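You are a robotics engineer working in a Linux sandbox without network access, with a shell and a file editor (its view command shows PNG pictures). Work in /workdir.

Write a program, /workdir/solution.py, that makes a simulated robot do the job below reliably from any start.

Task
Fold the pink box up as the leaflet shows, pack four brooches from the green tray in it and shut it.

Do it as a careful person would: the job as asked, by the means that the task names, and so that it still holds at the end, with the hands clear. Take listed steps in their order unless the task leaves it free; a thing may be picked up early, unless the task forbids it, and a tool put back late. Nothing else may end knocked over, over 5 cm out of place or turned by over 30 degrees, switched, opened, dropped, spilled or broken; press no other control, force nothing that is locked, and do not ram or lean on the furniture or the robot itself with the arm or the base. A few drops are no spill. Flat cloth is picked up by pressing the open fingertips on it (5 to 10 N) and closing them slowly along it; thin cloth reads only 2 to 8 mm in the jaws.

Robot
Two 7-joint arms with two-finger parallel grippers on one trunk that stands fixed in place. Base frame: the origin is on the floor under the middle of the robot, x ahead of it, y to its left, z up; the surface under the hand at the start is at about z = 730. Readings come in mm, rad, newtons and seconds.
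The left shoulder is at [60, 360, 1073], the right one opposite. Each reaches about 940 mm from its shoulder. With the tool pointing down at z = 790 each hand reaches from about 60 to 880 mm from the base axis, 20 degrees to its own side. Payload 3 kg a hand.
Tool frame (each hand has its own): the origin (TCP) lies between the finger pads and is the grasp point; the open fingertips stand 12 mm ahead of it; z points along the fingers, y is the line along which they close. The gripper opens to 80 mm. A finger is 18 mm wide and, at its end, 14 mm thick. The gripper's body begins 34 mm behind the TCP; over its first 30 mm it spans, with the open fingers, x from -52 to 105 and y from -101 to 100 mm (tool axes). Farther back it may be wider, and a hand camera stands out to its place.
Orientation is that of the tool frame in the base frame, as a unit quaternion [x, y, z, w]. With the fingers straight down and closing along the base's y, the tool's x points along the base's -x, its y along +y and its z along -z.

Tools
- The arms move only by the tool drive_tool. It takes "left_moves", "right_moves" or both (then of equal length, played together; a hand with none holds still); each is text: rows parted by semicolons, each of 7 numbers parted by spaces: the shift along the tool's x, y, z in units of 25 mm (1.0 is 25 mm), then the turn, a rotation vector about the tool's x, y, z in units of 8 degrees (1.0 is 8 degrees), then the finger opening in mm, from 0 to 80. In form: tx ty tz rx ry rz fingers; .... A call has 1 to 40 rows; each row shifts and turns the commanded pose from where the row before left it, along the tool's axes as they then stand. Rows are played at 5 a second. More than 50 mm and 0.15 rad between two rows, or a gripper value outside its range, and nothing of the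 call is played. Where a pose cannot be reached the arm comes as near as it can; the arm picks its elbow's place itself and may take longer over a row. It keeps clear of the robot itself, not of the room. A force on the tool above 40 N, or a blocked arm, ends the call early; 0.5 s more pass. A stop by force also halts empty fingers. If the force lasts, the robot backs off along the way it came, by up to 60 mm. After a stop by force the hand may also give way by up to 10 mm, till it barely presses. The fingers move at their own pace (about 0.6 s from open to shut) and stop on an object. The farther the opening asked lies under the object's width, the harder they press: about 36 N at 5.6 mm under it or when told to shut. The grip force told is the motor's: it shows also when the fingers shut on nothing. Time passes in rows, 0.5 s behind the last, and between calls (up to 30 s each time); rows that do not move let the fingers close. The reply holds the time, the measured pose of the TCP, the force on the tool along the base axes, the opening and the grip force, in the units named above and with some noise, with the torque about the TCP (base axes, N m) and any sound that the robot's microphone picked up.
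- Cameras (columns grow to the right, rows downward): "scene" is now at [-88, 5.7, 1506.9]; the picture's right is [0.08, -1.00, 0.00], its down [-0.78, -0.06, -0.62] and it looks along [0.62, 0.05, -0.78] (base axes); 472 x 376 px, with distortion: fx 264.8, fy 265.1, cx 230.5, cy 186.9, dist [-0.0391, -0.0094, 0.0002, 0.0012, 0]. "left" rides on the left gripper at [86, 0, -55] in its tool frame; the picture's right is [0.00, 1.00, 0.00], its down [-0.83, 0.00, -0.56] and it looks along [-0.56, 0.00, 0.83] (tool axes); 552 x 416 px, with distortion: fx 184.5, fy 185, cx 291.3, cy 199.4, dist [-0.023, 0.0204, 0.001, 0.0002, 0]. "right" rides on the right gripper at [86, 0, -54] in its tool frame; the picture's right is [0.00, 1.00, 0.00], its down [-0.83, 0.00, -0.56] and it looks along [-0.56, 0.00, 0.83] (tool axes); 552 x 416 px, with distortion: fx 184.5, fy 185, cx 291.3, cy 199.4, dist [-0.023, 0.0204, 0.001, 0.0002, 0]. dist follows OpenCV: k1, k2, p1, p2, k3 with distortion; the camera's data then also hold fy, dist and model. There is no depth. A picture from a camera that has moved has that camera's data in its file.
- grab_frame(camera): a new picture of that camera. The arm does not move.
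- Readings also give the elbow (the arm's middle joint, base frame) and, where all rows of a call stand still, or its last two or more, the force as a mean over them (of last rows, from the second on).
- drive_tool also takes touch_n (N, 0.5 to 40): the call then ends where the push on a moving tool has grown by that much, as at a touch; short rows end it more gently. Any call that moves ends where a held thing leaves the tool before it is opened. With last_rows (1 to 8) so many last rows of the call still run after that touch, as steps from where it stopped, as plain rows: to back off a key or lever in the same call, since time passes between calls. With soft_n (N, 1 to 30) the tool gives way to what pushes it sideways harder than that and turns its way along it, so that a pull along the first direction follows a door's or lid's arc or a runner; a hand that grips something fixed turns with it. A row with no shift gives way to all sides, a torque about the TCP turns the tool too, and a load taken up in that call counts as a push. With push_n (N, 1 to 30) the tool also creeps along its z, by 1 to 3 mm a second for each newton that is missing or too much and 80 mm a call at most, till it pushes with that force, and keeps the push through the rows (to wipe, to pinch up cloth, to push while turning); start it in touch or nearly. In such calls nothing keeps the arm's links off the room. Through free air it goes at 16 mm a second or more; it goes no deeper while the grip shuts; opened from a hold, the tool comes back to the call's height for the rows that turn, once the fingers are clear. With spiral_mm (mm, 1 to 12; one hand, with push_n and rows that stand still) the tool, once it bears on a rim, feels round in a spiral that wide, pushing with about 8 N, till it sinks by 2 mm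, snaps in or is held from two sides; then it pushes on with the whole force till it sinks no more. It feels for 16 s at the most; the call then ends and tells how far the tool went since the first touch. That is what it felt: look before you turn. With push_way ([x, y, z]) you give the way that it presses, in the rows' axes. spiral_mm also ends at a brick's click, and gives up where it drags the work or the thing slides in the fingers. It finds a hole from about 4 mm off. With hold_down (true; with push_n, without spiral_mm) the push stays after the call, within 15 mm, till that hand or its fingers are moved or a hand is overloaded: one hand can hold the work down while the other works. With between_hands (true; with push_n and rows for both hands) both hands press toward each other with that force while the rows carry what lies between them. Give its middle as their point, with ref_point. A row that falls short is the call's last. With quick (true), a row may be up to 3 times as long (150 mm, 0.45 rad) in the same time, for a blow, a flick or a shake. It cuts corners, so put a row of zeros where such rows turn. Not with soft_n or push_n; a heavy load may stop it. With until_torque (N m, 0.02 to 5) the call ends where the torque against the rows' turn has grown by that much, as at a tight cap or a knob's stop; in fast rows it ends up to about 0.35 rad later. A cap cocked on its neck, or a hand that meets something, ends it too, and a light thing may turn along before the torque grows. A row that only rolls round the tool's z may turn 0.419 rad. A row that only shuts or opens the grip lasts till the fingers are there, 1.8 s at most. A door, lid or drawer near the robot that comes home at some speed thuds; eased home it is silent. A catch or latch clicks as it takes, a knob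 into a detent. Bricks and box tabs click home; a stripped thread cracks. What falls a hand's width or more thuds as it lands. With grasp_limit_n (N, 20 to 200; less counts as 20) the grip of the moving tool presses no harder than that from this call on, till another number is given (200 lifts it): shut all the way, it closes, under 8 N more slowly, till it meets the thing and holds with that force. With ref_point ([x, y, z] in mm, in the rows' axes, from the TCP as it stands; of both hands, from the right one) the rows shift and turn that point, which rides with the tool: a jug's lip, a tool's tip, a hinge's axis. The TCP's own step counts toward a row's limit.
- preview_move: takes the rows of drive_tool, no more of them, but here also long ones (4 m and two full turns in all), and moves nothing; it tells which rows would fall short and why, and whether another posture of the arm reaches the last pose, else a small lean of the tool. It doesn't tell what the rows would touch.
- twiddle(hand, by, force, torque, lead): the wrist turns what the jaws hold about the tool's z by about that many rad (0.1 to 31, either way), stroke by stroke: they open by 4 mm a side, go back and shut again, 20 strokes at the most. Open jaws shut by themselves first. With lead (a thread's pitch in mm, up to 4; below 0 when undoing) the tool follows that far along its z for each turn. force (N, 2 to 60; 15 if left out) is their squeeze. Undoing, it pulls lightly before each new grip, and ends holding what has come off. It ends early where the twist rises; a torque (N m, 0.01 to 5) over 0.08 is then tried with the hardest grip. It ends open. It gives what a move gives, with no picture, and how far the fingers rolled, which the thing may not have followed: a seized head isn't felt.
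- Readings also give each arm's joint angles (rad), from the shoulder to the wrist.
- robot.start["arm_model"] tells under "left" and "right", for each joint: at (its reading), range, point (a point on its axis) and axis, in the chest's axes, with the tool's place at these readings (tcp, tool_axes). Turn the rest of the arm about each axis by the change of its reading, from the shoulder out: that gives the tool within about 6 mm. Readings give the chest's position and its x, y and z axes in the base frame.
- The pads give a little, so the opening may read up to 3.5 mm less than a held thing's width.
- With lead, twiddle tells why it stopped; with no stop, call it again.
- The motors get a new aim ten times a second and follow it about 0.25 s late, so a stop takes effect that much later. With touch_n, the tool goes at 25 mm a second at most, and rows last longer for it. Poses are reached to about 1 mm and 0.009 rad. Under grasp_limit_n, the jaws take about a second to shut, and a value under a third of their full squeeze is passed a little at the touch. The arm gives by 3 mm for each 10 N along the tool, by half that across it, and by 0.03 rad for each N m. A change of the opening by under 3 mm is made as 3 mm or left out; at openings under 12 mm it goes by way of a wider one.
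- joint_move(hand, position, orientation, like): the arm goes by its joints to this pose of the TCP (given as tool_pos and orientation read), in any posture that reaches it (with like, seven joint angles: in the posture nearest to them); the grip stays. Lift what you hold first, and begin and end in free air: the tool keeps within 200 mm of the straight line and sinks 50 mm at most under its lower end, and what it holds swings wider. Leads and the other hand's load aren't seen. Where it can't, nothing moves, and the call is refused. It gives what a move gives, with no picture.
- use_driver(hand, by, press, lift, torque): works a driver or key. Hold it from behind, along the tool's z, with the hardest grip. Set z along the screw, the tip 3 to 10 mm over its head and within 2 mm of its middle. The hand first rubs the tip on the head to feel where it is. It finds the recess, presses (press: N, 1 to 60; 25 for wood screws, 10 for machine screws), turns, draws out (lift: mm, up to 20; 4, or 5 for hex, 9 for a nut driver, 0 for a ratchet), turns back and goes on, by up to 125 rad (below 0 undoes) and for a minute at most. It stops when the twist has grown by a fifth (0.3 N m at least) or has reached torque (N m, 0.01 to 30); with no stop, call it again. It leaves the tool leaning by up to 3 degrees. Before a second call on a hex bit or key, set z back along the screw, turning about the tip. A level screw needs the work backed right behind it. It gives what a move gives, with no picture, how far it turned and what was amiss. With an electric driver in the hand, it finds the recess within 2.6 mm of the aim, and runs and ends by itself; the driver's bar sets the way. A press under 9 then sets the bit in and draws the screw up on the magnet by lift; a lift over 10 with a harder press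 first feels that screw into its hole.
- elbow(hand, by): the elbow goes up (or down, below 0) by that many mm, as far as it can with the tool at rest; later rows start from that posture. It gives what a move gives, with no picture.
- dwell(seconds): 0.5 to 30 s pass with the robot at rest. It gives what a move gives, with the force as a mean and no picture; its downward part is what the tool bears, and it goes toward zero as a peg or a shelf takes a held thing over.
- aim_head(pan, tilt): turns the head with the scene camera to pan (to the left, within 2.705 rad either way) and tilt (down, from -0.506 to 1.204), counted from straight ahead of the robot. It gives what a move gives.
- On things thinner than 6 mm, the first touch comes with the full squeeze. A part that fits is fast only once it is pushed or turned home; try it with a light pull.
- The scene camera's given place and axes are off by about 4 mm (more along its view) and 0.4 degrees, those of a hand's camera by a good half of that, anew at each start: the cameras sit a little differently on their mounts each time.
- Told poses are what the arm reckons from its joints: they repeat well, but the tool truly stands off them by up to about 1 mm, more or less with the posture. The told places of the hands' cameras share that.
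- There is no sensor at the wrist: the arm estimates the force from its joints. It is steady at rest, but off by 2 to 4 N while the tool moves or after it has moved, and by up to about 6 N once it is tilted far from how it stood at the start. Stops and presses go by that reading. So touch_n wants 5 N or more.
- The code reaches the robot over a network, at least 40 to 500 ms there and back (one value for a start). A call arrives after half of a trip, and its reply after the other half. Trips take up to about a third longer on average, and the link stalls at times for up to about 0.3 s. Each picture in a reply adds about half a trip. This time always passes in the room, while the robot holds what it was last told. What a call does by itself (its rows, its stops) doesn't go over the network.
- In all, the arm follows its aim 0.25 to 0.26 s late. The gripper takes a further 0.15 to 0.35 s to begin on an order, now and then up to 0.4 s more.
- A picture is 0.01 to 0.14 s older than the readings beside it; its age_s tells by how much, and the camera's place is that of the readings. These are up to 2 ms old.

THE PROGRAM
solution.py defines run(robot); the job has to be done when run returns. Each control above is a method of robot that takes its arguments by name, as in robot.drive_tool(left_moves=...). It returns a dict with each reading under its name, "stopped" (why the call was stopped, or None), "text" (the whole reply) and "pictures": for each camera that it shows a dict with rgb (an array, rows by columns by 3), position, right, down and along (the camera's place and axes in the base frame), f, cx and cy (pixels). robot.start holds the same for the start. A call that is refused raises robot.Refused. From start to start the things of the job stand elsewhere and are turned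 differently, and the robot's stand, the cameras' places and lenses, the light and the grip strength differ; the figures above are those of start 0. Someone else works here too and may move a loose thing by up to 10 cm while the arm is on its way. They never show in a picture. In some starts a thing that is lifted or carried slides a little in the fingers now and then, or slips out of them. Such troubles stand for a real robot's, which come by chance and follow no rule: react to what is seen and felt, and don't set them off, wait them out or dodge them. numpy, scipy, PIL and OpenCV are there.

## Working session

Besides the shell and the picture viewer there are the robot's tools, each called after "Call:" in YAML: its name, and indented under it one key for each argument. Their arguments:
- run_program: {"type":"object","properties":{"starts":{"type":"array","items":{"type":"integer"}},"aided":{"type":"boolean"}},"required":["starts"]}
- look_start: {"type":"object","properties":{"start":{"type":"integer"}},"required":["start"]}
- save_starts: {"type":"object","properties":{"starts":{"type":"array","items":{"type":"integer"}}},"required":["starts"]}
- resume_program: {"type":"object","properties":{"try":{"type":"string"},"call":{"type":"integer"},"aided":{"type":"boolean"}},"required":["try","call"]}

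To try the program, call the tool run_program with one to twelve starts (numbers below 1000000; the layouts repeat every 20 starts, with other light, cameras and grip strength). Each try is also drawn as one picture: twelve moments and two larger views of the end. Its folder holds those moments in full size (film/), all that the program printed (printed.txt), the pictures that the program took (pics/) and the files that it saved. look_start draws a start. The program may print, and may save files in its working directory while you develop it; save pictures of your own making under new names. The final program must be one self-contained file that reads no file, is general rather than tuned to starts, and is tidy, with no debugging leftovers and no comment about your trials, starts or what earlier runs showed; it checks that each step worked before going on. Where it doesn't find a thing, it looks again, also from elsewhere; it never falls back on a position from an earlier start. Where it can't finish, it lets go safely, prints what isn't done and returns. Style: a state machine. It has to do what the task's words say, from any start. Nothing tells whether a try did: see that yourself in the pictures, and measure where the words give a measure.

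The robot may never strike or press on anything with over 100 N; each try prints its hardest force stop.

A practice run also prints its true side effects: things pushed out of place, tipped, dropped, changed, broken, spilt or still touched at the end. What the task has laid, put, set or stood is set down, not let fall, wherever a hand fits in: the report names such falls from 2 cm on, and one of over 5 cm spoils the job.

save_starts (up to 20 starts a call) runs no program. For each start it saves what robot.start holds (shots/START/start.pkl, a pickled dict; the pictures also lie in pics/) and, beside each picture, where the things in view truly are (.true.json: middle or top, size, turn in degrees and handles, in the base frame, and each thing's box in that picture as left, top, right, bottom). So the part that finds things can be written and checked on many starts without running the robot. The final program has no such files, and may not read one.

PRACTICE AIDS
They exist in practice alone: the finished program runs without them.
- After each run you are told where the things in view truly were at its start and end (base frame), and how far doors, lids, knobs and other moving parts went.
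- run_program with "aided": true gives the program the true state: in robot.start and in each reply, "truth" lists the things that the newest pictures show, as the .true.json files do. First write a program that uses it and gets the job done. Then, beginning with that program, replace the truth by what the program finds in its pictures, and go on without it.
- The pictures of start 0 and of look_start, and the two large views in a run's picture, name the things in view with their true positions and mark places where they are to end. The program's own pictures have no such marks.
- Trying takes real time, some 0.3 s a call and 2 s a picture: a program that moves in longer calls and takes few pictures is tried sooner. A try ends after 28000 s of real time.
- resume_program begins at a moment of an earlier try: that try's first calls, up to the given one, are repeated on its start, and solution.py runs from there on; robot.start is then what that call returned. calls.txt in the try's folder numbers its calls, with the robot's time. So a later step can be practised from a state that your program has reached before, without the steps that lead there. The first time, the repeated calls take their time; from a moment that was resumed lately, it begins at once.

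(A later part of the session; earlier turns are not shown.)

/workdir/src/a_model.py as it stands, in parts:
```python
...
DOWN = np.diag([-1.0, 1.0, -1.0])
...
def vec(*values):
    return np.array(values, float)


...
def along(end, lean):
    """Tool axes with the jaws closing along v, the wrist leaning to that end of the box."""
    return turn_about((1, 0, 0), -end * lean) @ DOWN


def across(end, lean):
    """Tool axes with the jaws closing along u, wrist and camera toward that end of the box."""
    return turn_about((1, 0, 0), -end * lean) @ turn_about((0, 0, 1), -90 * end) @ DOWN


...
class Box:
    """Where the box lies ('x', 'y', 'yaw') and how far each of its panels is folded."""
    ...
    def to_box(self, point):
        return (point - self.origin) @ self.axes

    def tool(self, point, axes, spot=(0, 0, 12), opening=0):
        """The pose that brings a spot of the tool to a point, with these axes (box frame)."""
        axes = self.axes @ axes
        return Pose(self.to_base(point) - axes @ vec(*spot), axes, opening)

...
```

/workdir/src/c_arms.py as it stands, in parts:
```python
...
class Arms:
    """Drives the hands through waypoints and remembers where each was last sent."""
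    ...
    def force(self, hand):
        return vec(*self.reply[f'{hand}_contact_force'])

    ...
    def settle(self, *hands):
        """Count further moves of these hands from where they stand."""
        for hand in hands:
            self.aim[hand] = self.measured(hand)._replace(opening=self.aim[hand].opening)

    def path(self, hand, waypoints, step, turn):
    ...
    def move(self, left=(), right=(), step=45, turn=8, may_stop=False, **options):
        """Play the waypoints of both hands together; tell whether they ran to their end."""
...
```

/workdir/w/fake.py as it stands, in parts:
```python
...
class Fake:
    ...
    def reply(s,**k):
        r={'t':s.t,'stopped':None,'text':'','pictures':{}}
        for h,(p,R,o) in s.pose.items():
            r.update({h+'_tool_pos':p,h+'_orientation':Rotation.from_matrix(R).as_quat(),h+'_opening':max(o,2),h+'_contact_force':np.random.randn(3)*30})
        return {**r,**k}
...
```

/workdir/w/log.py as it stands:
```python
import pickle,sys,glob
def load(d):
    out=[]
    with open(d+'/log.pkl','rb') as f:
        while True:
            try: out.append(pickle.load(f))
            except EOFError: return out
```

```bash
cd /workdir; for r in 019 020 021 022 023; do echo == $r; tail -n 22 runs/${r}_start17/printed.txt | cut -c1-230; done
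```

```text
== 019
30 l e[0.8 -0.4 3.5] F[0.3 0.9 6.2] r e[-0.7 -0.2 0.4] F[0.3 -1.4 -1.9]  rs=88 rbe=73 iw=11 wt=12 fw=14 rfe=74 bw=1 lfe=74 lbe=74 box 0 0 3 y0 t1
50 l e[1.3 0.2 3.7] F[1.9 1.6 5.4] r e[-1.0 0.1 -0.1] F[-1.1 -3.3 -3.3]  rs=86 rbe=73 iw=14 wt=24 rfe=75 fw=23 bw=1 lfe=74 lbe=74 box 0 0 3 y0 t1
75 l e[0.2 -0.5 2.8] F[-0.2 1.9 5.6] r e[-0.8 0.2 0.7] F[-0.7 -2.6 2.1]  rs=90 rbe=73 iw=10 wt=26 rfe=88 fw=57 lfe=74 lbe=74 box 1 1 1 y0 t0
90 l e[0.2 -0.6 2.8] F[-1.1 2.3 6.1] r e[-0.1 1.0 0.9] F[0.5 -2.8 1.8]  rs=90 iw=6 rbe=73 wt=22 rfe=89 fw=79 lfe=84 lbe=74 box 1 1 1 y0 t0
psi 60 o 39 l e[0.5 -0.9 2.9] F[-1.0 2.6 5.5] r e[-0.8 -0.1 0.0] F[0.1 -2.4 -0.3]  rs=90 rbe=73 iw=7 wt=22 rfe=90 fw=90 lfe=98 lbe=74 box 1 0 2 y0 t0
psi 30 o 39 l e[0.7 -0.3 2.8] F[-0.1 2.6 5.3] r e[-0.6 -0.9 0.6] F[-0.9 -5.7 2.2]  rs=90 wt=47 rbe=73 iw=12 rfe=90 fw=91 lfe=110 lbe=74 box 1 1 2 y0 t0
psi 0 o 40 l e[0.7 -0.1 2.8] F[0.2 3.4 4.7] r e[0.3 0.4 4.0] F[-1.8 -4.9 8.9]  rfe=91 rs=90 wt=72 rbe=73 iw=12 fw=91 lfe=125 ls=82 lbe=74 box 1 1 1 y0 t0
psi -30 o 36 l e[0.7 -0.2 2.8] F[1.3 2.4 3.7] r e[0.4 2.3 11.1] F[-3.8 -4.5 20.0]  rfe=90 rs=90 wt=84 iw=11 rbe=73 fw=90 lfe=126 ls=92 lbe=74 box 1 1 1 y0 t0
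SHORT right 22.3
psi -60 o 34 l e[0.7 -0.1 2.7] F[2.5 2.6 2.0] r e[0.0 0.0 0.0] F[-9.6 -5.1 36.0]  rfe=90 rs=90 wt=84 iw=12 rbe=73 fw=90 lfe=126 ls=92 lbe=74 box 1 1 1 y0 t0
SHORT right 29.7
STOPPED 
  >> right hand out of reach, approached as far as the arm can: row 1 (row 1: the arm would meet the other arm; short by 24.0 mm and 0.105 rad)
psi -80 o 34 l e[0.7 -0.1 2.7] F[2.2 2.9 2.8] r e[0.0 0.0 0.0] F[-9.2 -4.9 36.0]  rfe=90 rs=90 wt=84 iw=12 rbe=73 fw=90 lfe=126 ls=92 lbe=74 box 1 1 1 y0 t0
SHORT right 35.7
STOPPED 
  >> right hand out of reach, approached as far as the arm can: row 1 (row 1: the arm would meet the other arm; short by 33.0 mm and 0.105 rad)
shut o 34.2 l e[0.7 -0.1 2.7] F[2.0 2.7 2.4] r e[0.0 0.0 0.0] F[-7.6 -3.4 38.8]  rfe=90 rs=90 wt=84 iw=12 rbe=73 fw=90 lfe=125 ls=92 lbe=74 box 1 1 1 y0 t0
SHORT right 38.3
STOPPED stopped in row 2 (right hand): the force on the tool passed its limit at 43 N (the readings are from after the
  >> right hand out of reach, approached as far as the arm can: row 1 (row 1: the arm would meet the other arm; short by 36.0 mm and 0.105 rad)
open l e[1.7 -0.1 2.8] F[-0.3 1.8 1.5] r e[0.0 0.0 0.0] F[-0.1 -0.2 4.0]  rfe=90 rs=90 wt=84 rbe=73 iw=8 fw=90 lfe=117 ls=89 lbe=74 box 2 1 1 y0 t0
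== 020
top 150 l e[0.5 0.3 0.0] F[0.9 0.3 18.7] r e[-3.2 -0.6 0.5] F[-11.6 -4.3 9.7]  lfe=-18 ls=144 lbe=-18 box 0 0 1 y0 t0
  rel  lfe=-7 ls=77 lbe=-7 box 1 0 1 y0 t0
top 160 l e[0.8 0.4 0.0] F[1.9 1.1 18.5] r e[-3.0 -0.1 3.0] F[-13.0 -5.8 15.2]  lfe=-35 ls=149 lbe=-35 box 1 0 1 y0 t0
  rel  lfe=-23 ls=83 lbe=-23 box 1 0 1 y0 t0
top 170 l e[0.9 0.5 0.0] F[2.4 0.8 18.5] r e[-2.8 -0.1 4.3] F[-11.9 -4.5 20.1]  lfe=-67 ls=160 lbe=-73 box 1 0 1 y0 t0
  rel  lfe=-32 ls=88 lbe=-35 box 1 0 1 y0 t0
SHORT right 14.4
STOPPED stopped in row 17 (right hand): the force on the tool passed its limit at 42 N (the readings are from after th
top 180 l e[1.8 1.1 1.3] F[0.4 2.7 5.6] r e[0.0 0.0 0.0] F[-4.2 -1.6 9.2]  lfe=-69 ls=158 lbe=-71 box 3 0 1 y1 t0
  rel  lfe=-35 ls=91 lbe=-37 box 3 0 1 y1 t0
== 021
130 r e[-0.3 -0.9 -1.4] F[0.3 -1.0 0.1]  lfe=149 ls=90 lbe=-5 rbe=74 rfe=73 box 2 1 1 y0 t0
rel  ls=90 lbe=-5 lfe=78 rbe=74 rfe=73 box 2 1 1 y0 t0
held  ls=90 lfe=78 lbe=-5 rfe=73 rs=81 box -0 1 2 y0 t0
130 l e[0.8 -0.4 0.2] F[-0.3 2.0 -1.0]  lbe=147 ls=90 lfe=78 rfe=73 rbe=74 box -0 1 2 y0 t0
rel  ls=90 lfe=78 lbe=75 rfe=73 rbe=74 box -0 1 2 y0 t0
held l e[1.0 0.8 -0.3] F[-0.1 2.0 1.9] r e[1.0 -1.0 -0.8] F[0.7 -0.9 -1.0]  rs=90 rbe=74 rfe=73 lbe=75 box 1 0 1 y0 t0
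up l e[0.7 -0.3 -0.3] F[-0.9 0.6 -0.3] r e[0.6 -0.2 -1.5] F[0.2 -0.6 0.0]  rs=84 rbe=74 rfe=73 lbe=75 box 1 -1 13 y0 t6
8 l e[0.6 0.3 -0.2] F[-0.5 1.4 -0.3] r e[0.8 -0.2 -1.2] F[0.5 -3.2 -0.3]  rs=84 rbe=74 rfe=73 lbe=75 lfe=78 box 2 0 13 y0 t6
30 l e[0.9 -0.6 1.3] F[2.4 2.0 4.0] r e[0.7 0.0 -1.2] F[-0.5 -2.1 -1.8]  rs=88 rbe=74 iw=11 wt=13 fw=14 rfe=73 bw=1 lfe=78 lbe=75 box 1 -2 3 y0 t1
50 l e[1.2 0.2 1.6] F[3.6 2.8 4.5] r e[0.3 -0.1 -1.5] F[-1.5 -3.6 -1.1]  rs=87 rbe=74 iw=14 wt=26 rfe=75 fw=21 bw=2 lfe=78 lbe=75 box 0 -2 4 y0 t2
75 l e[0.7 0.2 0.9] F[1.5 2.1 3.3] r e[0.1 -0.4 0.3] F[-0.7 -3.2 1.1]  rs=90 rbe=74 iw=10 wt=30 rfe=87 fw=54 lfe=78 lbe=75 box 1 0 2 y0 t1
90 l e[0.6 -0.2 0.6] F[0.9 1.3 2.3] r e[-0.0 -0.3 -0.9] F[-0.3 -2.3 3.6]  rs=90 rbe=74 iw=7 wt=25 rfe=89 fw=77 lfe=84 lbe=75 box 1 0 1 y0 t0
psi 60 o 40 l e[0.7 -0.1 0.7] F[0.8 3.5 1.4] r e[0.2 -0.8 -1.6] F[-0.4 -3.3 0.5]  rs=90 rbe=74 iw=6 wt=23 rfe=90 fw=90 lfe=97 lbe=75 box 1 0 2 y0 t0
psi 30 o 39 l e[0.9 0.6 0.7] F[1.0 5.0 1.8] r e[0.5 -1.3 -0.9] F[-0.7 -5.0 1.3]  rs=90 rbe=74 wt=48 rfe=90 iw=12 fw=91 lfe=108 lbe=75 box 1 0 2 y0 t0
psi 0 o 40 l e[1.0 0.5 0.6] F[1.1 4.3 1.7] r e[0.5 0.3 0.9] F[-0.1 -3.3 4.4]  rfe=90 rs=90 wt=78 rbe=74 iw=11 fw=91 lfe=114 ls=87 lbe=75 box 1 1 1 y0 t0
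free l e[0.7 -0.3 0.6] F[-0.1 1.6 -1.7] r e[0.3 0.5 0.6] F[0.1 -2.7 3.8]  rfe=90 wt=80 iw=10 fw=90 rs=89 lfe=114 rbe=74 ls=88 box 1 1 1 y0 t0
psi -30 o 36 l e[0.0 -0.6 -0.2] F[-0.4 1.5 -0.4] r e[0.7 2.2 8.9] F[-5.6 -2.2 18.9]  rfe=90 wt=87 iw=12 fw=90 rs=89 lfe=110 rbe=74 ls=92 box 1 1 1 y0 t0
psi -60 o 24 l e[0.3 -0.5 -0.4] F[-0.6 1.9 -1.3] r e[-0.1 0.3 -0.8] F[0.5 0.0 2.6]  rfe=90 iw=58 fw=88 wt=93 rs=90 lfe=90 rbe=74 ls=90 box -0 1 1 y0 t0
psi -80 o 19 l e[0.1 -0.4 -0.3] F[-0.5 1.9 -1.2] r e[-0.1 2.7 4.7] F[-0.9 2.5 12.1]  rfe=90 iw=64 fw=89 wt=96 rs=90 lfe=90 rbe=74 ls=90 box -0 1 1 y0 t0
shut o 18.2 l e[0.0 -0.4 -0.2] F[-0.5 1.9 -1.3] r e[-0.1 4.9 10.2] F[-3.5 4.4 22.3]  rfe=90 iw=67 fw=89 wt=93 rs=90 lfe=90 rbe=74 ls=90 box -0 1 1 y0 t0
SHORT right 11.8
open l e[0.3 -0.5 -0.4] F[-0.6 2.4 -1.3] r e[0.0 0.0 0.0] F[0.8 0.0 2.0]  rfe=89 iw=60 fw=87 wt=78 rs=88 lfe=89 rbe=74 ls=88 box 1 -4 1 y0 t0
== 022
[ 41.9 -61.9  24.9] {'left': 29.6, 'right': 24.3}
STOPPED stopped in row 3 (right hand): the held thing left the tool; the commanded pose is now the measured one
o 16.7 g 21.9 r e[0.0 0.0 0.0] F[0.8 -0.3 3.1]  rfe=90 iw=75 wt=88 fw=89 rs=89 lfe=90 rbe=74 ls=89 box 1 1 2 y0 t0
o 17.5 g 10.5 r e[0.2 0.5 0.3] F[-0.3 -0.2 2.4]  rfe=90 iw=76 wt=88 fw=89 rs=89 lfe=90 rbe=74 ls=89 box 1 0 1 y0 t0
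o 14.8 g 15.9 r e[0.3 0.2 0.2] F[0.8 -0.3 2.3]  rfe=90 iw=90 wt=77 fw=90 rs=89 lfe=91 rbe=74 ls=89 box 1 -2 1 y0 t0
o 12.9 g 27.8 r e[-0.4 0.1 0.2] F[1.2 -0.7 2.9]  rfe=90 iw=98 wt=72 fw=90 rs=88 lfe=91 rbe=74 ls=88 box 1 -2 2 y0 t0
o 12.5 g 28.3 r e[-0.2 0.2 5.2] F[-2.5 -4.3 14.1]  rfe=90 iw=99 wt=72 fw=90 rs=88 lfe=91 rbe=74 ls=88 box 1 -2 1 y0 t0
o 39.5 r e[0.1 0.6 -0.8] F[0.3 -0.1 -0.7]  rfe=89 iw=72 fw=87 wt=69 rs=88 lfe=89 rbe=74 ls=88 box 1 -8 2 y-1 t0
o 39.5 r e[-0.1 0.8 -1.3] F[-0.2 -0.3 -0.2]  iw=52 rfe=80 wt=51 fw=52 rs=81 rbe=74 lfe=81 box 2 0 1 y0 t0
== 023
[ 40.9 -65.8  27. ] {'left': 29.6, 'right': 12.9}
o 22.4 g 2.3 r e[-0.4 -0.6 -0.6] F[1.3 -1.8 1.9]  rfe=89 iw=84 wt=72 fw=88 rs=88 lfe=89 rbe=74 ls=88 box 1 1 1 y0 t0
o 22.4 g 1.4 r e[-0.1 -0.1 -0.9] F[1.3 -0.1 0.7]  rfe=90 iw=84 fw=89 wt=80 rs=88 lfe=90 rbe=74 ls=88 box 1 0 2 y0 t0
o 9.1 g 27.6 r e[-0.2 0.0 -0.7] F[1.1 0.1 0.2]  rfe=90 fw=90 iw=108 wt=72 rs=88 lfe=90 rbe=74 ls=88 box 0 0 2 y0 t0
o 9.1 g 27.7 r e[-0.2 0.0 -0.6] F[1.0 -0.3 0.5]  rfe=90 fw=90 iw=108 wt=72 rs=88 lfe=90 rbe=74 ls=88 box 0 0 2 y0 t0
o 9.1 g 27.7 r e[0.3 0.4 3.2] F[-0.4 -1.6 7.5]  rfe=90 fw=90 iw=108 wt=72 rs=88 lfe=90 rbe=74 ls=88 box 1 1 1 y0 t0
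o 9.1 g 28.4 r e[0.4 0.7 7.0] F[-4.0 -3.2 16.0]  rfe=90 fw=90 iw=108 wt=72 rs=88 lfe=90 rbe=74 ls=88 box 1 1 1 y0 t0
o 30.0 g 0.1 r e[0.2 -0.7 -1.5] F[1.3 0.6 0.1]  rfe=90 fw=90 iw=104 wt=75 rs=88 lfe=90 rbe=74 ls=88 box 1 0 2 y0 t0
o 30.0 g 0.0 r e[0.4 1.2 -1.5] F[1.4 0.3 -0.4]  wt=75 rfe=90 iw=104 fw=90 rs=88 rbe=74 lfe=90 box 1 0 2 y0 t0
```

```bash
cd /workdir; cat w/geom.py w/arm.py; cat src/a_model.py src/b_see.py src/c_arms.py > solution.py; cat >> solution.py <<'E'
np.set_printoptions(precision=1, suppress=True, linewidth=220)
def run(robot):
    arms = Arms(robot)
    def true():
        x = [t for t in arms.reply['truth'] if t['name'] == 'pink box'][0]
        return Box({'x': x['centre'][0], 'y': x['centre'][1], 'yaw': x['yaw']})
    arms.move(right=[arms.aim['right']._replace(position=vec(500, -300, 1000))])
    sign = 1
    for name, axes, spot, opening, z in (('down', DOWN, (0, 0, 12), 0, -1), ('down hard', DOWN, (0, 0, 12), 0, -5), ('down open', DOWN, (0, 0, 12), 70, -1),
                                         ('tilt light', across(1, 24), (9, 0, 12), 0, 0), ('tilt 8', across(1, 8), (9, 0, 12), 0, -1),
                                         ('along 20', along(1, 20), (0, 14, 12), 0, -1)):
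        b = true()
        at = lambda u, z: b.tool((u, 50, z), axes, spot, opening)
        arms.move(left=[at(0, 60)]); arms.move(left=[at(0, 11)], step=20); arms.settle('left')
        arms.move(left=[at(0, z)], step=3); f = arms.force('left')
        arms.move(left=[at(50 * sign, z)], step=10, may_stop=True); g = arms.force('left')
        arms.move(left=[at(50 * sign, 30)], step=10)
        print(name, f, g, b.to_box(true().origin), true()['yaw'] - b['yaw'])
        sign = -sign
E
```

```text
import numpy as np
from scipy.spatial import cKDTree
def loft(levels,step=4):
    P=[]
    zs=[l[0] for l in levels]
    for z in np.arange(zs[0],zs[-1]+0.01,step):
        x0,x1,y0,y1=[np.interp(z,zs,[l[i] for l in levels]) for i in (1,2,3,4)]
        xs=np.linspace(x0,x1,int((x1-x0)/step)+2); ys=np.linspace(y0,y1,int((y1-y0)/step)+2)
        if z==zs[0] or z+step>zs[-1]: P+=[(x,y,-z) for x in xs for y in ys]
        else: P+=[(x,y,-z) for x in xs for y in (y0,y1)]+[(x,y,-z) for x in (x0,x1) for y in ys]
    return np.array(P)
def parts(o):
    h=o/2
    th=np.linspace(0,2*np.pi,60)
    d={'f+':loft([(-12,-9,9,h,h+14),(34,-10,10,h,h+26)],3),'f-':loft([(-12,-9,9,-h-14,-h),(34,-10,10,-h-26,-h)],3),
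       'body':loft([(34,-16,16,-88,88),(48,-22,22,-102,102),(85,-31,31,-102,102),(112,-31,31,-95,95)]),
       'cam':loft([(44,80,95,-18,18),(70,72,108,-18,18),(85,82,92,-18,18)]),
       'mount':np.array([(x,0,-np.interp(x,[25,85],[92,68])) for x in np.arange(25,85,4)]),
       'block':loft([(42,-52,-29,-15,15),(85,-52,-29,-15,15)]),
       'wrist':np.array([(45*np.cos(t),45*np.sin(t),-z) for t in th for z in np.arange(112,260,5)])}
    return d
def world(pose): 
    p,R,o=pose; return {k:P@R.T+p for k,P in parts(o).items()}
def gap(a,b):
    A,B=world(a),world(b); best=(1e9,)
    for k,P in A.items():
        T=cKDTree(P)
        for l,Q in B.items():
            d=T.query(Q)[0].min()
            if d<best[0]: best=(round(d,1),k,l)
    return best
def low(a):
    A=world(a); return {k:round(P[:,2].min()-730,1) for k,P in A.items() if k in('body','cam','block','f+','f-')}
import numpy as np,pickle,sys
sys.path.insert(0,'/workdir/w')
from scipy.spatial.transform import Rotation as Rot
from scipy.spatial import cKDTree
import geom
M=pickle.load(open('/workdir/shots/17/start.pkl','rb'))['arm_model']
CH=np.array([0,0,1073.1])
def fk(h,q):
    m=M[h]; P=np.array(m['point'],float); A=np.array(m['axis'],float); A/=np.linalg.norm(A,axis=1)[:,None]
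    t=np.array(m['tcp'],float); T=np.array(m['tool_axes'],float).T
    for i in range(7):
        R=Rot.from_rotvec(A[i]*(q[i]-m['at'][i])).as_matrix()
        P[i+1:]=(P[i+1:]-P[i])@R.T+P[i]; A[i+1:]=A[i+1:]@R.T; t=R@(t-P[i])+P[i]; T=R@T
    return P+CH,A,t+CH,T
def spheres(h,q):
    P,A,t,T=fk(h,q); s=1 if h=='right' else -1
    out=[]
    def cap(n,a,b,r):
        for k in np.linspace(0,1,max(2,int(np.linalg.norm(b-a)/15))): out.append((n,a+(b-a)*k,r))
    W=P[4]; ax5=A[4]*(1 if h=='right' else -1); y=A[5]*s
    cap('upper',P[1],P[2],62); cap('elbow',P[3]-60*A[3],P[3]+60*A[3],58)
    cap('fore',W-384*ax5,W-220*ax5,58)
    cap('beam',W-220*ax5+45*y,W-130*ax5+85*y,30);cap('beam',W-130*ax5+85*y,W+90*y,30)
    cap('house',W+20*y,W+82*y,48); cap('l6',W,W,50)
    z=T[:,2]; F=t-207*z
    cap('l6',W,F,46); cap('l7',F-35*z,F+70*z,46)
    return out,(t,T)
def clear(ql,qr,ol=0,orr=0):
    L,pl=spheres('left',ql); R,pr=spheres('right',qr)
    def arr(S,p,o):
        W=geom.world((*p,o)); W.pop('wrist')
        n=[s[0] for s in S]; c=[s[1] for s in S]; r=[s[2] for s in S]
        for k,P in W.items():
            P=P[::5]; n+=[k]*len(P); c+=list(P); r+=[0]*len(P)
        return n,np.array(c),np.array(r)
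    a,b=arr(L,pl,ol),arr(R,pr,orr)
    from scipy.spatial.distance import cdist
    D=cdist(a[1],b[1])-a[2][:,None]-b[2][None]
    i,j=np.unravel_index(D.argmin(),D.shape)
    return round(float(D[i,j])),a[0][i],b[0][j]
if __name__=='__main__':
    from log import load
    lim=float(sys.argv[2]) if len(sys.argv)>2 else 30
    for i,(r,c) in enumerate(load(sys.argv[1])):
        if "left_opening" not in r: continue
        g=clear(r['left_joint angles'],r['right_joint angles'],r['left_opening'],r['right_opening'])
        if g[0]<lim or r['stopped']: print(i,r['t'],g,np.round(r['left_tool_pos']),np.round(r['right_tool_pos']),(r['stopped'] or '')[:60])
```

Call:
run_program:
  starts: [5]
  aided: true

```text
start 5: the program ran to its end; ended at 54 s after 31 calls; force stops 2, the hardest at 40 N; side effects: none; picture: runs/052_start5/film.png
truly, at the start (base frame, mm): pink box middle [504.0, 180.0, 731.0], turned 26.0 degrees; brooch middle [675.0, -160.0, 746.0], turned -29.0 degrees; pink box inside top [503.0, 181.0, 733.0], turned 26.0 degrees; brooch middle [639.0, -225.0, 746.0], turned 51.0 degrees; brooch middle [573.0, -189.0, 746.0], turned 91.0 degrees; brooch middle [609.0, -123.0, 746.0], turned 11.0 degrees; pink box right front ear middle [642.0, 139.0, 731.0], turned to -0.0 degrees (shut 90.0, open 0.0); box leaflet middle [789.0, 286.0, 863.0], turned -81.0 degrees; pink box front wall middle [546.0, 94.0, 731.0], turned to -0.0 degrees (shut 90.0, open 0.0); pink box wall top middle [559.0, 69.0, 731.0], turned to -0.0 degrees (shut 90.0, open 0.0); pink box right side middle [599.0, 227.0, 731.0], turned to -0.0 degrees (shut 90.0, open 0.0); pink box inner wall middle [571.0, 44.0, 731.0], turned to -0.0 degrees (shut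 90.0, open 0.0); pink box right back ear middle [556.0, 313.0, 731.0], turned to 0.0 degrees (shut 90.0, open 0.0); pink box left front ear middle [452.0, 46.0, 731.0], turned to -0.0 degrees (shut 90.0, open 0.0); green tray middle [624.0, -175.0, 735.0], turned 151.0 degrees; pink box back wall middle [461.0, 266.0, 731.0], turned to -0.0 degrees (shut 90.0, open 0.0)
truly, at the end (base frame, mm): pink box middle [462.0, 155.0, 731.0], turned 28.0 degrees; brooch middle [675.0, -160.0, 746.0], turned -29.0 degrees; pink box inside top [461.0, 157.0, 733.0], turned 28.0 degrees; brooch middle [639.0, -225.0, 746.0], turned 51.0 degrees; brooch middle [573.0, -189.0, 746.0], turned 91.0 degrees; brooch middle [609.0, -123.0, 746.0], turned 11.0 degrees; pink box back wall middle [418.0, 241.0, 732.0], turned to 0.0 degrees (shut 90.0, open 0.0); pink box left side middle [368.0, 106.0, 732.0], turned to 0.3 degrees (shut 90.0, open 0.0); pink box right side middle [556.0, 204.0, 732.0], turned to 0.4 degrees (shut 90.0, open 0.0); pink box left back ear middle [324.0, 191.0, 732.0], turned to 0.3 degrees (shut 90.0, open 0.0); pink box right back ear middle [512.0, 289.0, 732.0], turned to 0.2 degrees (shut 90.0, open 0.0); pink box front wall middle [507.0, 70.0, 732.0], turned to 0.1 degrees (shut 90.0, open 0.0); pink box lid middle [376.0, 321.0, 732.0], turned to -0.0 degrees (shut 90.0, open 0.0); pink box wall top middle [520.0, 45.0, 732.0], turned to -0.0 degrees (shut 90.0, open 0.0); pink box left front ear middle [413.0, 20.0, 732.0], turned to 0.2 degrees (shut 90.0, open 0.0); pink box left lid wing middle [290.0, 280.0, 732.0], turned to 0.0 degrees (shut 90.0, open 0.0)
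truly, parts that move: pink box right front ear turns from 90 (shut) to 0 (open) degrees: -0 at the start, -0 to 0.3 on the way, 0.3 at the end; pink box front wall turns from 90 (shut) to 0 (open) degrees: -0 at the start, -0 to 0.2 on the way, 0.1 at the end; pink box wall top turns from 90 (shut) to 0 (open) degrees: -0 at the start, -0 to -0 on the way, -0 at the end; pink box right side turns from 90 (shut) to 0 (open) degrees: -0 at the start, -0 to 0.4 on the way, 0.4 at the end; pink box inner wall turns from 90 (shut) to 0 (open) degrees: -0 at the start, -0 to -0 on the way, -0 at the end; pink box right back ear turns from 90 (shut) to 0 (open) degrees: 0 at the start, 0 to 0.2 on the way, 0.2 at the end; pink box left front ear turns from 90 (shut) to 0 (open) degrees: -0 at the start, -0 to 0.3 on the way, 0.2 at the end; pink box back wall turns from 90 (shut) to 0 (open) degrees: -0 at the start, -0 to 0.1 on the way, 0 at the end
down [-0.5  1.5 10.8] [1.9 1.6 0.7] [37.1 -1.4  0. ] 0.0
down hard [-6.4  2.  21.9] [ 7.4  4.8 14.9] [-46.5  -1.8   0. ] 0.0
down open [-1.7  1.9 10.5] [ 0.  -0.6  0.5] [ 6.3 -0.8  0. ] 0.0
tilt light [0.2 0.  7.9] [3.8 2.1 5.8] [-45.2   0.9   0. ] 1.0
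tilt 8 [-1.2 -0.4 10.3] [-2.7 -3.   7.5] [45.2 -1.7  0. ] -1.0
along 20 [-2.9  0.3  7.9] [2.8 3.1 8.2] [-45.6  -0.    0. ] 2.0
```

```bash
cd /workdir; python3 - <<'E'
import sys,glob; sys.path.insert(0,'w')
from log import load
for r in ('024','025','026','047'):
    try: L=load(glob.glob('runs/%s*'%r)[0])
    except Exception as e: print(r,e); continue
    for i,(a,m) in enumerate(L):
        t=a.get('text','')
        if 'click' in t or 'thud' in t or 'sound' in t or 'heard' in t:
            print(r,i,[l for l in t.split('\n') if 'click' in l or 'thud' in l or 'sound' in l or 'heard' in l], [k for k in a if 'sound' in k or 'mic' in k or 'heard' in k])
E
cat runs/024_start17/printed.txt | cut -c1-200; cat runs/047_start17/printed.txt | cut -c1-200
python3 - <<'E'
import cv2,glob
im=cv2.imread('/workdir/start0/pics/000_right.png'); print(im.shape)
print(sorted(glob.glob('/workdir/runs/051_start5/pics/*right*'))[:3])
E
```

```text
024 2 ['heard: click, click'] ['heard']
o 0.0 g 21.1 r e[-0.2 0.2 0.4] F[1.5 -0.1 0.5]  rfe=90 wt=75 iw=104 fw=90 rs=88 lfe=90 rbe=74 ls=88 box 0 0 2 y0 t0
o 0.0 g 21.7 r e[-0.4 0.2 1.5] F[0.6 -0.7 2.6]  rfe=90 wt=77 iw=102 fw=90 rs=89 lfe=90 rbe=74 ls=89 box 0 0 2 y0 t0
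  >> heard: click, click
o 0.0 g 22.3 r e[-0.6 0.3 3.0] F[-0.7 -1.7 5.5]  rfe=90 wt=81 iw=98 fw=90 rs=89 lfe=90 rbe=74 ls=89 box 0 0 1 y0 t0
o 0.0 g 21.0 r e[-0.5 0.9 4.7] F[-1.7 -1.6 9.3]  rfe=91 wt=81 iw=98 fw=90 rs=89 lfe=91 rbe=74 ls=89 box 0 0 1 y0 t0
o 0.0 g 21.4 r e[-0.5 1.0 7.6] F[-3.1 -2.5 13.7]  rfe=91 wt=81 iw=98 fw=90 rs=89 lfe=91 rbe=74 ls=89 box 0 0 1 y0 t0
o 0.0 g 22.4 r e[-0.4 1.3 10.2] F[-5.4 -4.4 19.3]  rfe=91 wt=85 iw=94 fw=91 rs=89 lfe=91 rbe=74 ls=89 box 0 0 1 y0 t0
o 0.0 g 21.7 r e[0.1 -0.2 -0.6] F[0.2 0.1 -0.3]  wt=86 rfe=90 iw=93 fw=89 rs=89 lfe=90 rbe=74 ls=89 box 0 0 2 y0 t0
SHORT right 28.2
STOPPED 
  >> right hand out of reach, approached as far as the arm can: row 4 (row 4: the arm would meet the other arm; short by 28.0 mm and 0.14 rad)
o 79.8 g 0.1 r e[0.0 0.0 0.0] F[1.3 0.4 1.2]  wt=86 iw=93 rs=89 rbe=74 fw=89 rfe=90 lfe=90 ls=89 lbe=74 box 0 0 2 y0 t0
[535. 117. 730.] -2.0
hold l e[-0.3 0.2 0.2] F[-0.7 0.7 0.5] r e[0.7 0.5 6.2] F[-1.5 -1.6 14.3]  lf=70 lid=0 llw=86 rlw=87 box 0 0 1 y0 t0
g88 l e[-0.2 -0.6 -0.1] F[-1.6 2.3 0.0] r e[0.7 0.5 6.1] F[-1.1 -1.2 13.5]  lid=6 lf=70 llw=86 rlw=87 bw=85 box 1 0 2 y0 t0
a135 l e[0.1 -0.2 0.0] F[-0.6 2.1 2.3] r e[0.9 0.4 6.1] F[-1.3 -1.5 15.0]  lid=44 bw=90 llw=86 rlw=87 box 1 0 1 y0 t0
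a150 l e[0.4 0.2 0.0] F[1.3 3.1 1.4] r e[0.9 0.3 6.1] F[-1.0 -1.7 14.5]  lid=59 bw=90 lf=69 llw=88 box 1 0 2 y0 t0
away l e[0.1 -0.3 -0.5] F[1.1 2.1 0.3] r e[0.3 -0.1 0.1] F[-0.2 -0.4 -0.1]  lid=59 bw=90 lf=65 rlw=88 llw=88 box 1 -2 1 y0 t0
near l e[0.3 -0.2 -0.2] F[1.7 1.6 2.2] r e[0.2 -0.2 -0.3] F[-0.2 -1.9 -0.9]  lid=62 bw=90 lf=66 rlw=88 llw=88 box 0 -4 1 y0 t0
in l e[0.3 0.3 -0.2] F[1.6 3.6 2.4] r e[-0.1 -0.4 -0.1] F[0.3 -4.6 -0.3]  lid=65 bw=89 lf=110 llw=88 rlw=88 box 0 0 1 y-1 t0
a160 l e[0.3 0.1 0.4] F[0.3 4.6 2.0] r e[-0.1 -1.0 0.1] F[0.5 -3.7 0.4]  lid=72 bw=90 lf=110 llw=88 box 1 1 1 y-1 t0
a168 l e[0.4 0.2 0.3] F[-0.4 5.0 4.0] r e[0.1 -0.9 0.0] F[-0.3 -3.7 0.0]  lid=80 bw=90 lf=107 llw=88 box 1 1 1 y-1 t0
off l e[0.2 -0.9 -0.2] F[-0.7 1.6 2.4] r e[0.2 0.1 -0.8] F[0.0 -0.5 -0.1]  lid=81 bw=90 rlw=88 llw=88 lf=96 box 0 0 1 y-1 t0
a174 l e[0.1 -0.2 -0.0] F[0.6 0.9 0.4]  lid=85 bw=90 rlw=88 llw=88 lf=94 box 0 -1 1 y-1 t0
a178 l e[0.2 -0.1 -0.1] F[0.6 2.3 1.5]  lid=89 bw=89 rlw=88 llw=88 lf=90 box 0 -2 1 y-1 t0
a182 l e[0.5 -0.1 0.1] F[1.0 2.0 -0.1]  lid=93 bw=89 rlw=88 llw=88 lf=87 box 0 -2 1 y-1 t0
a186 l e[0.6 -0.9 4.1] F[-1.0 4.2 9.5]  lid=93 bw=90 rlw=88 llw=88 lf=87 box 0 -2 1 y-1 t0
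rel  lid=94 bw=89 rlw=88 llw=88 lf=86 box 1 -1 1 y-1 t0
rel  lid=94 bw=89 rlw=88 lf=86 llw=88 box 1 -1 1 y-1 t0
dw  lid=94 bw=89 rlw=88 lf=86 llw=88 box 1 -1 1 y-1 t0
(416, 552, 3)
['/workdir/runs/051_start5/pics/000_right.json', '/workdir/runs/051_start5/pics/000_right.png', '/workdir/runs/051_start5/pics/011_right.json']
```

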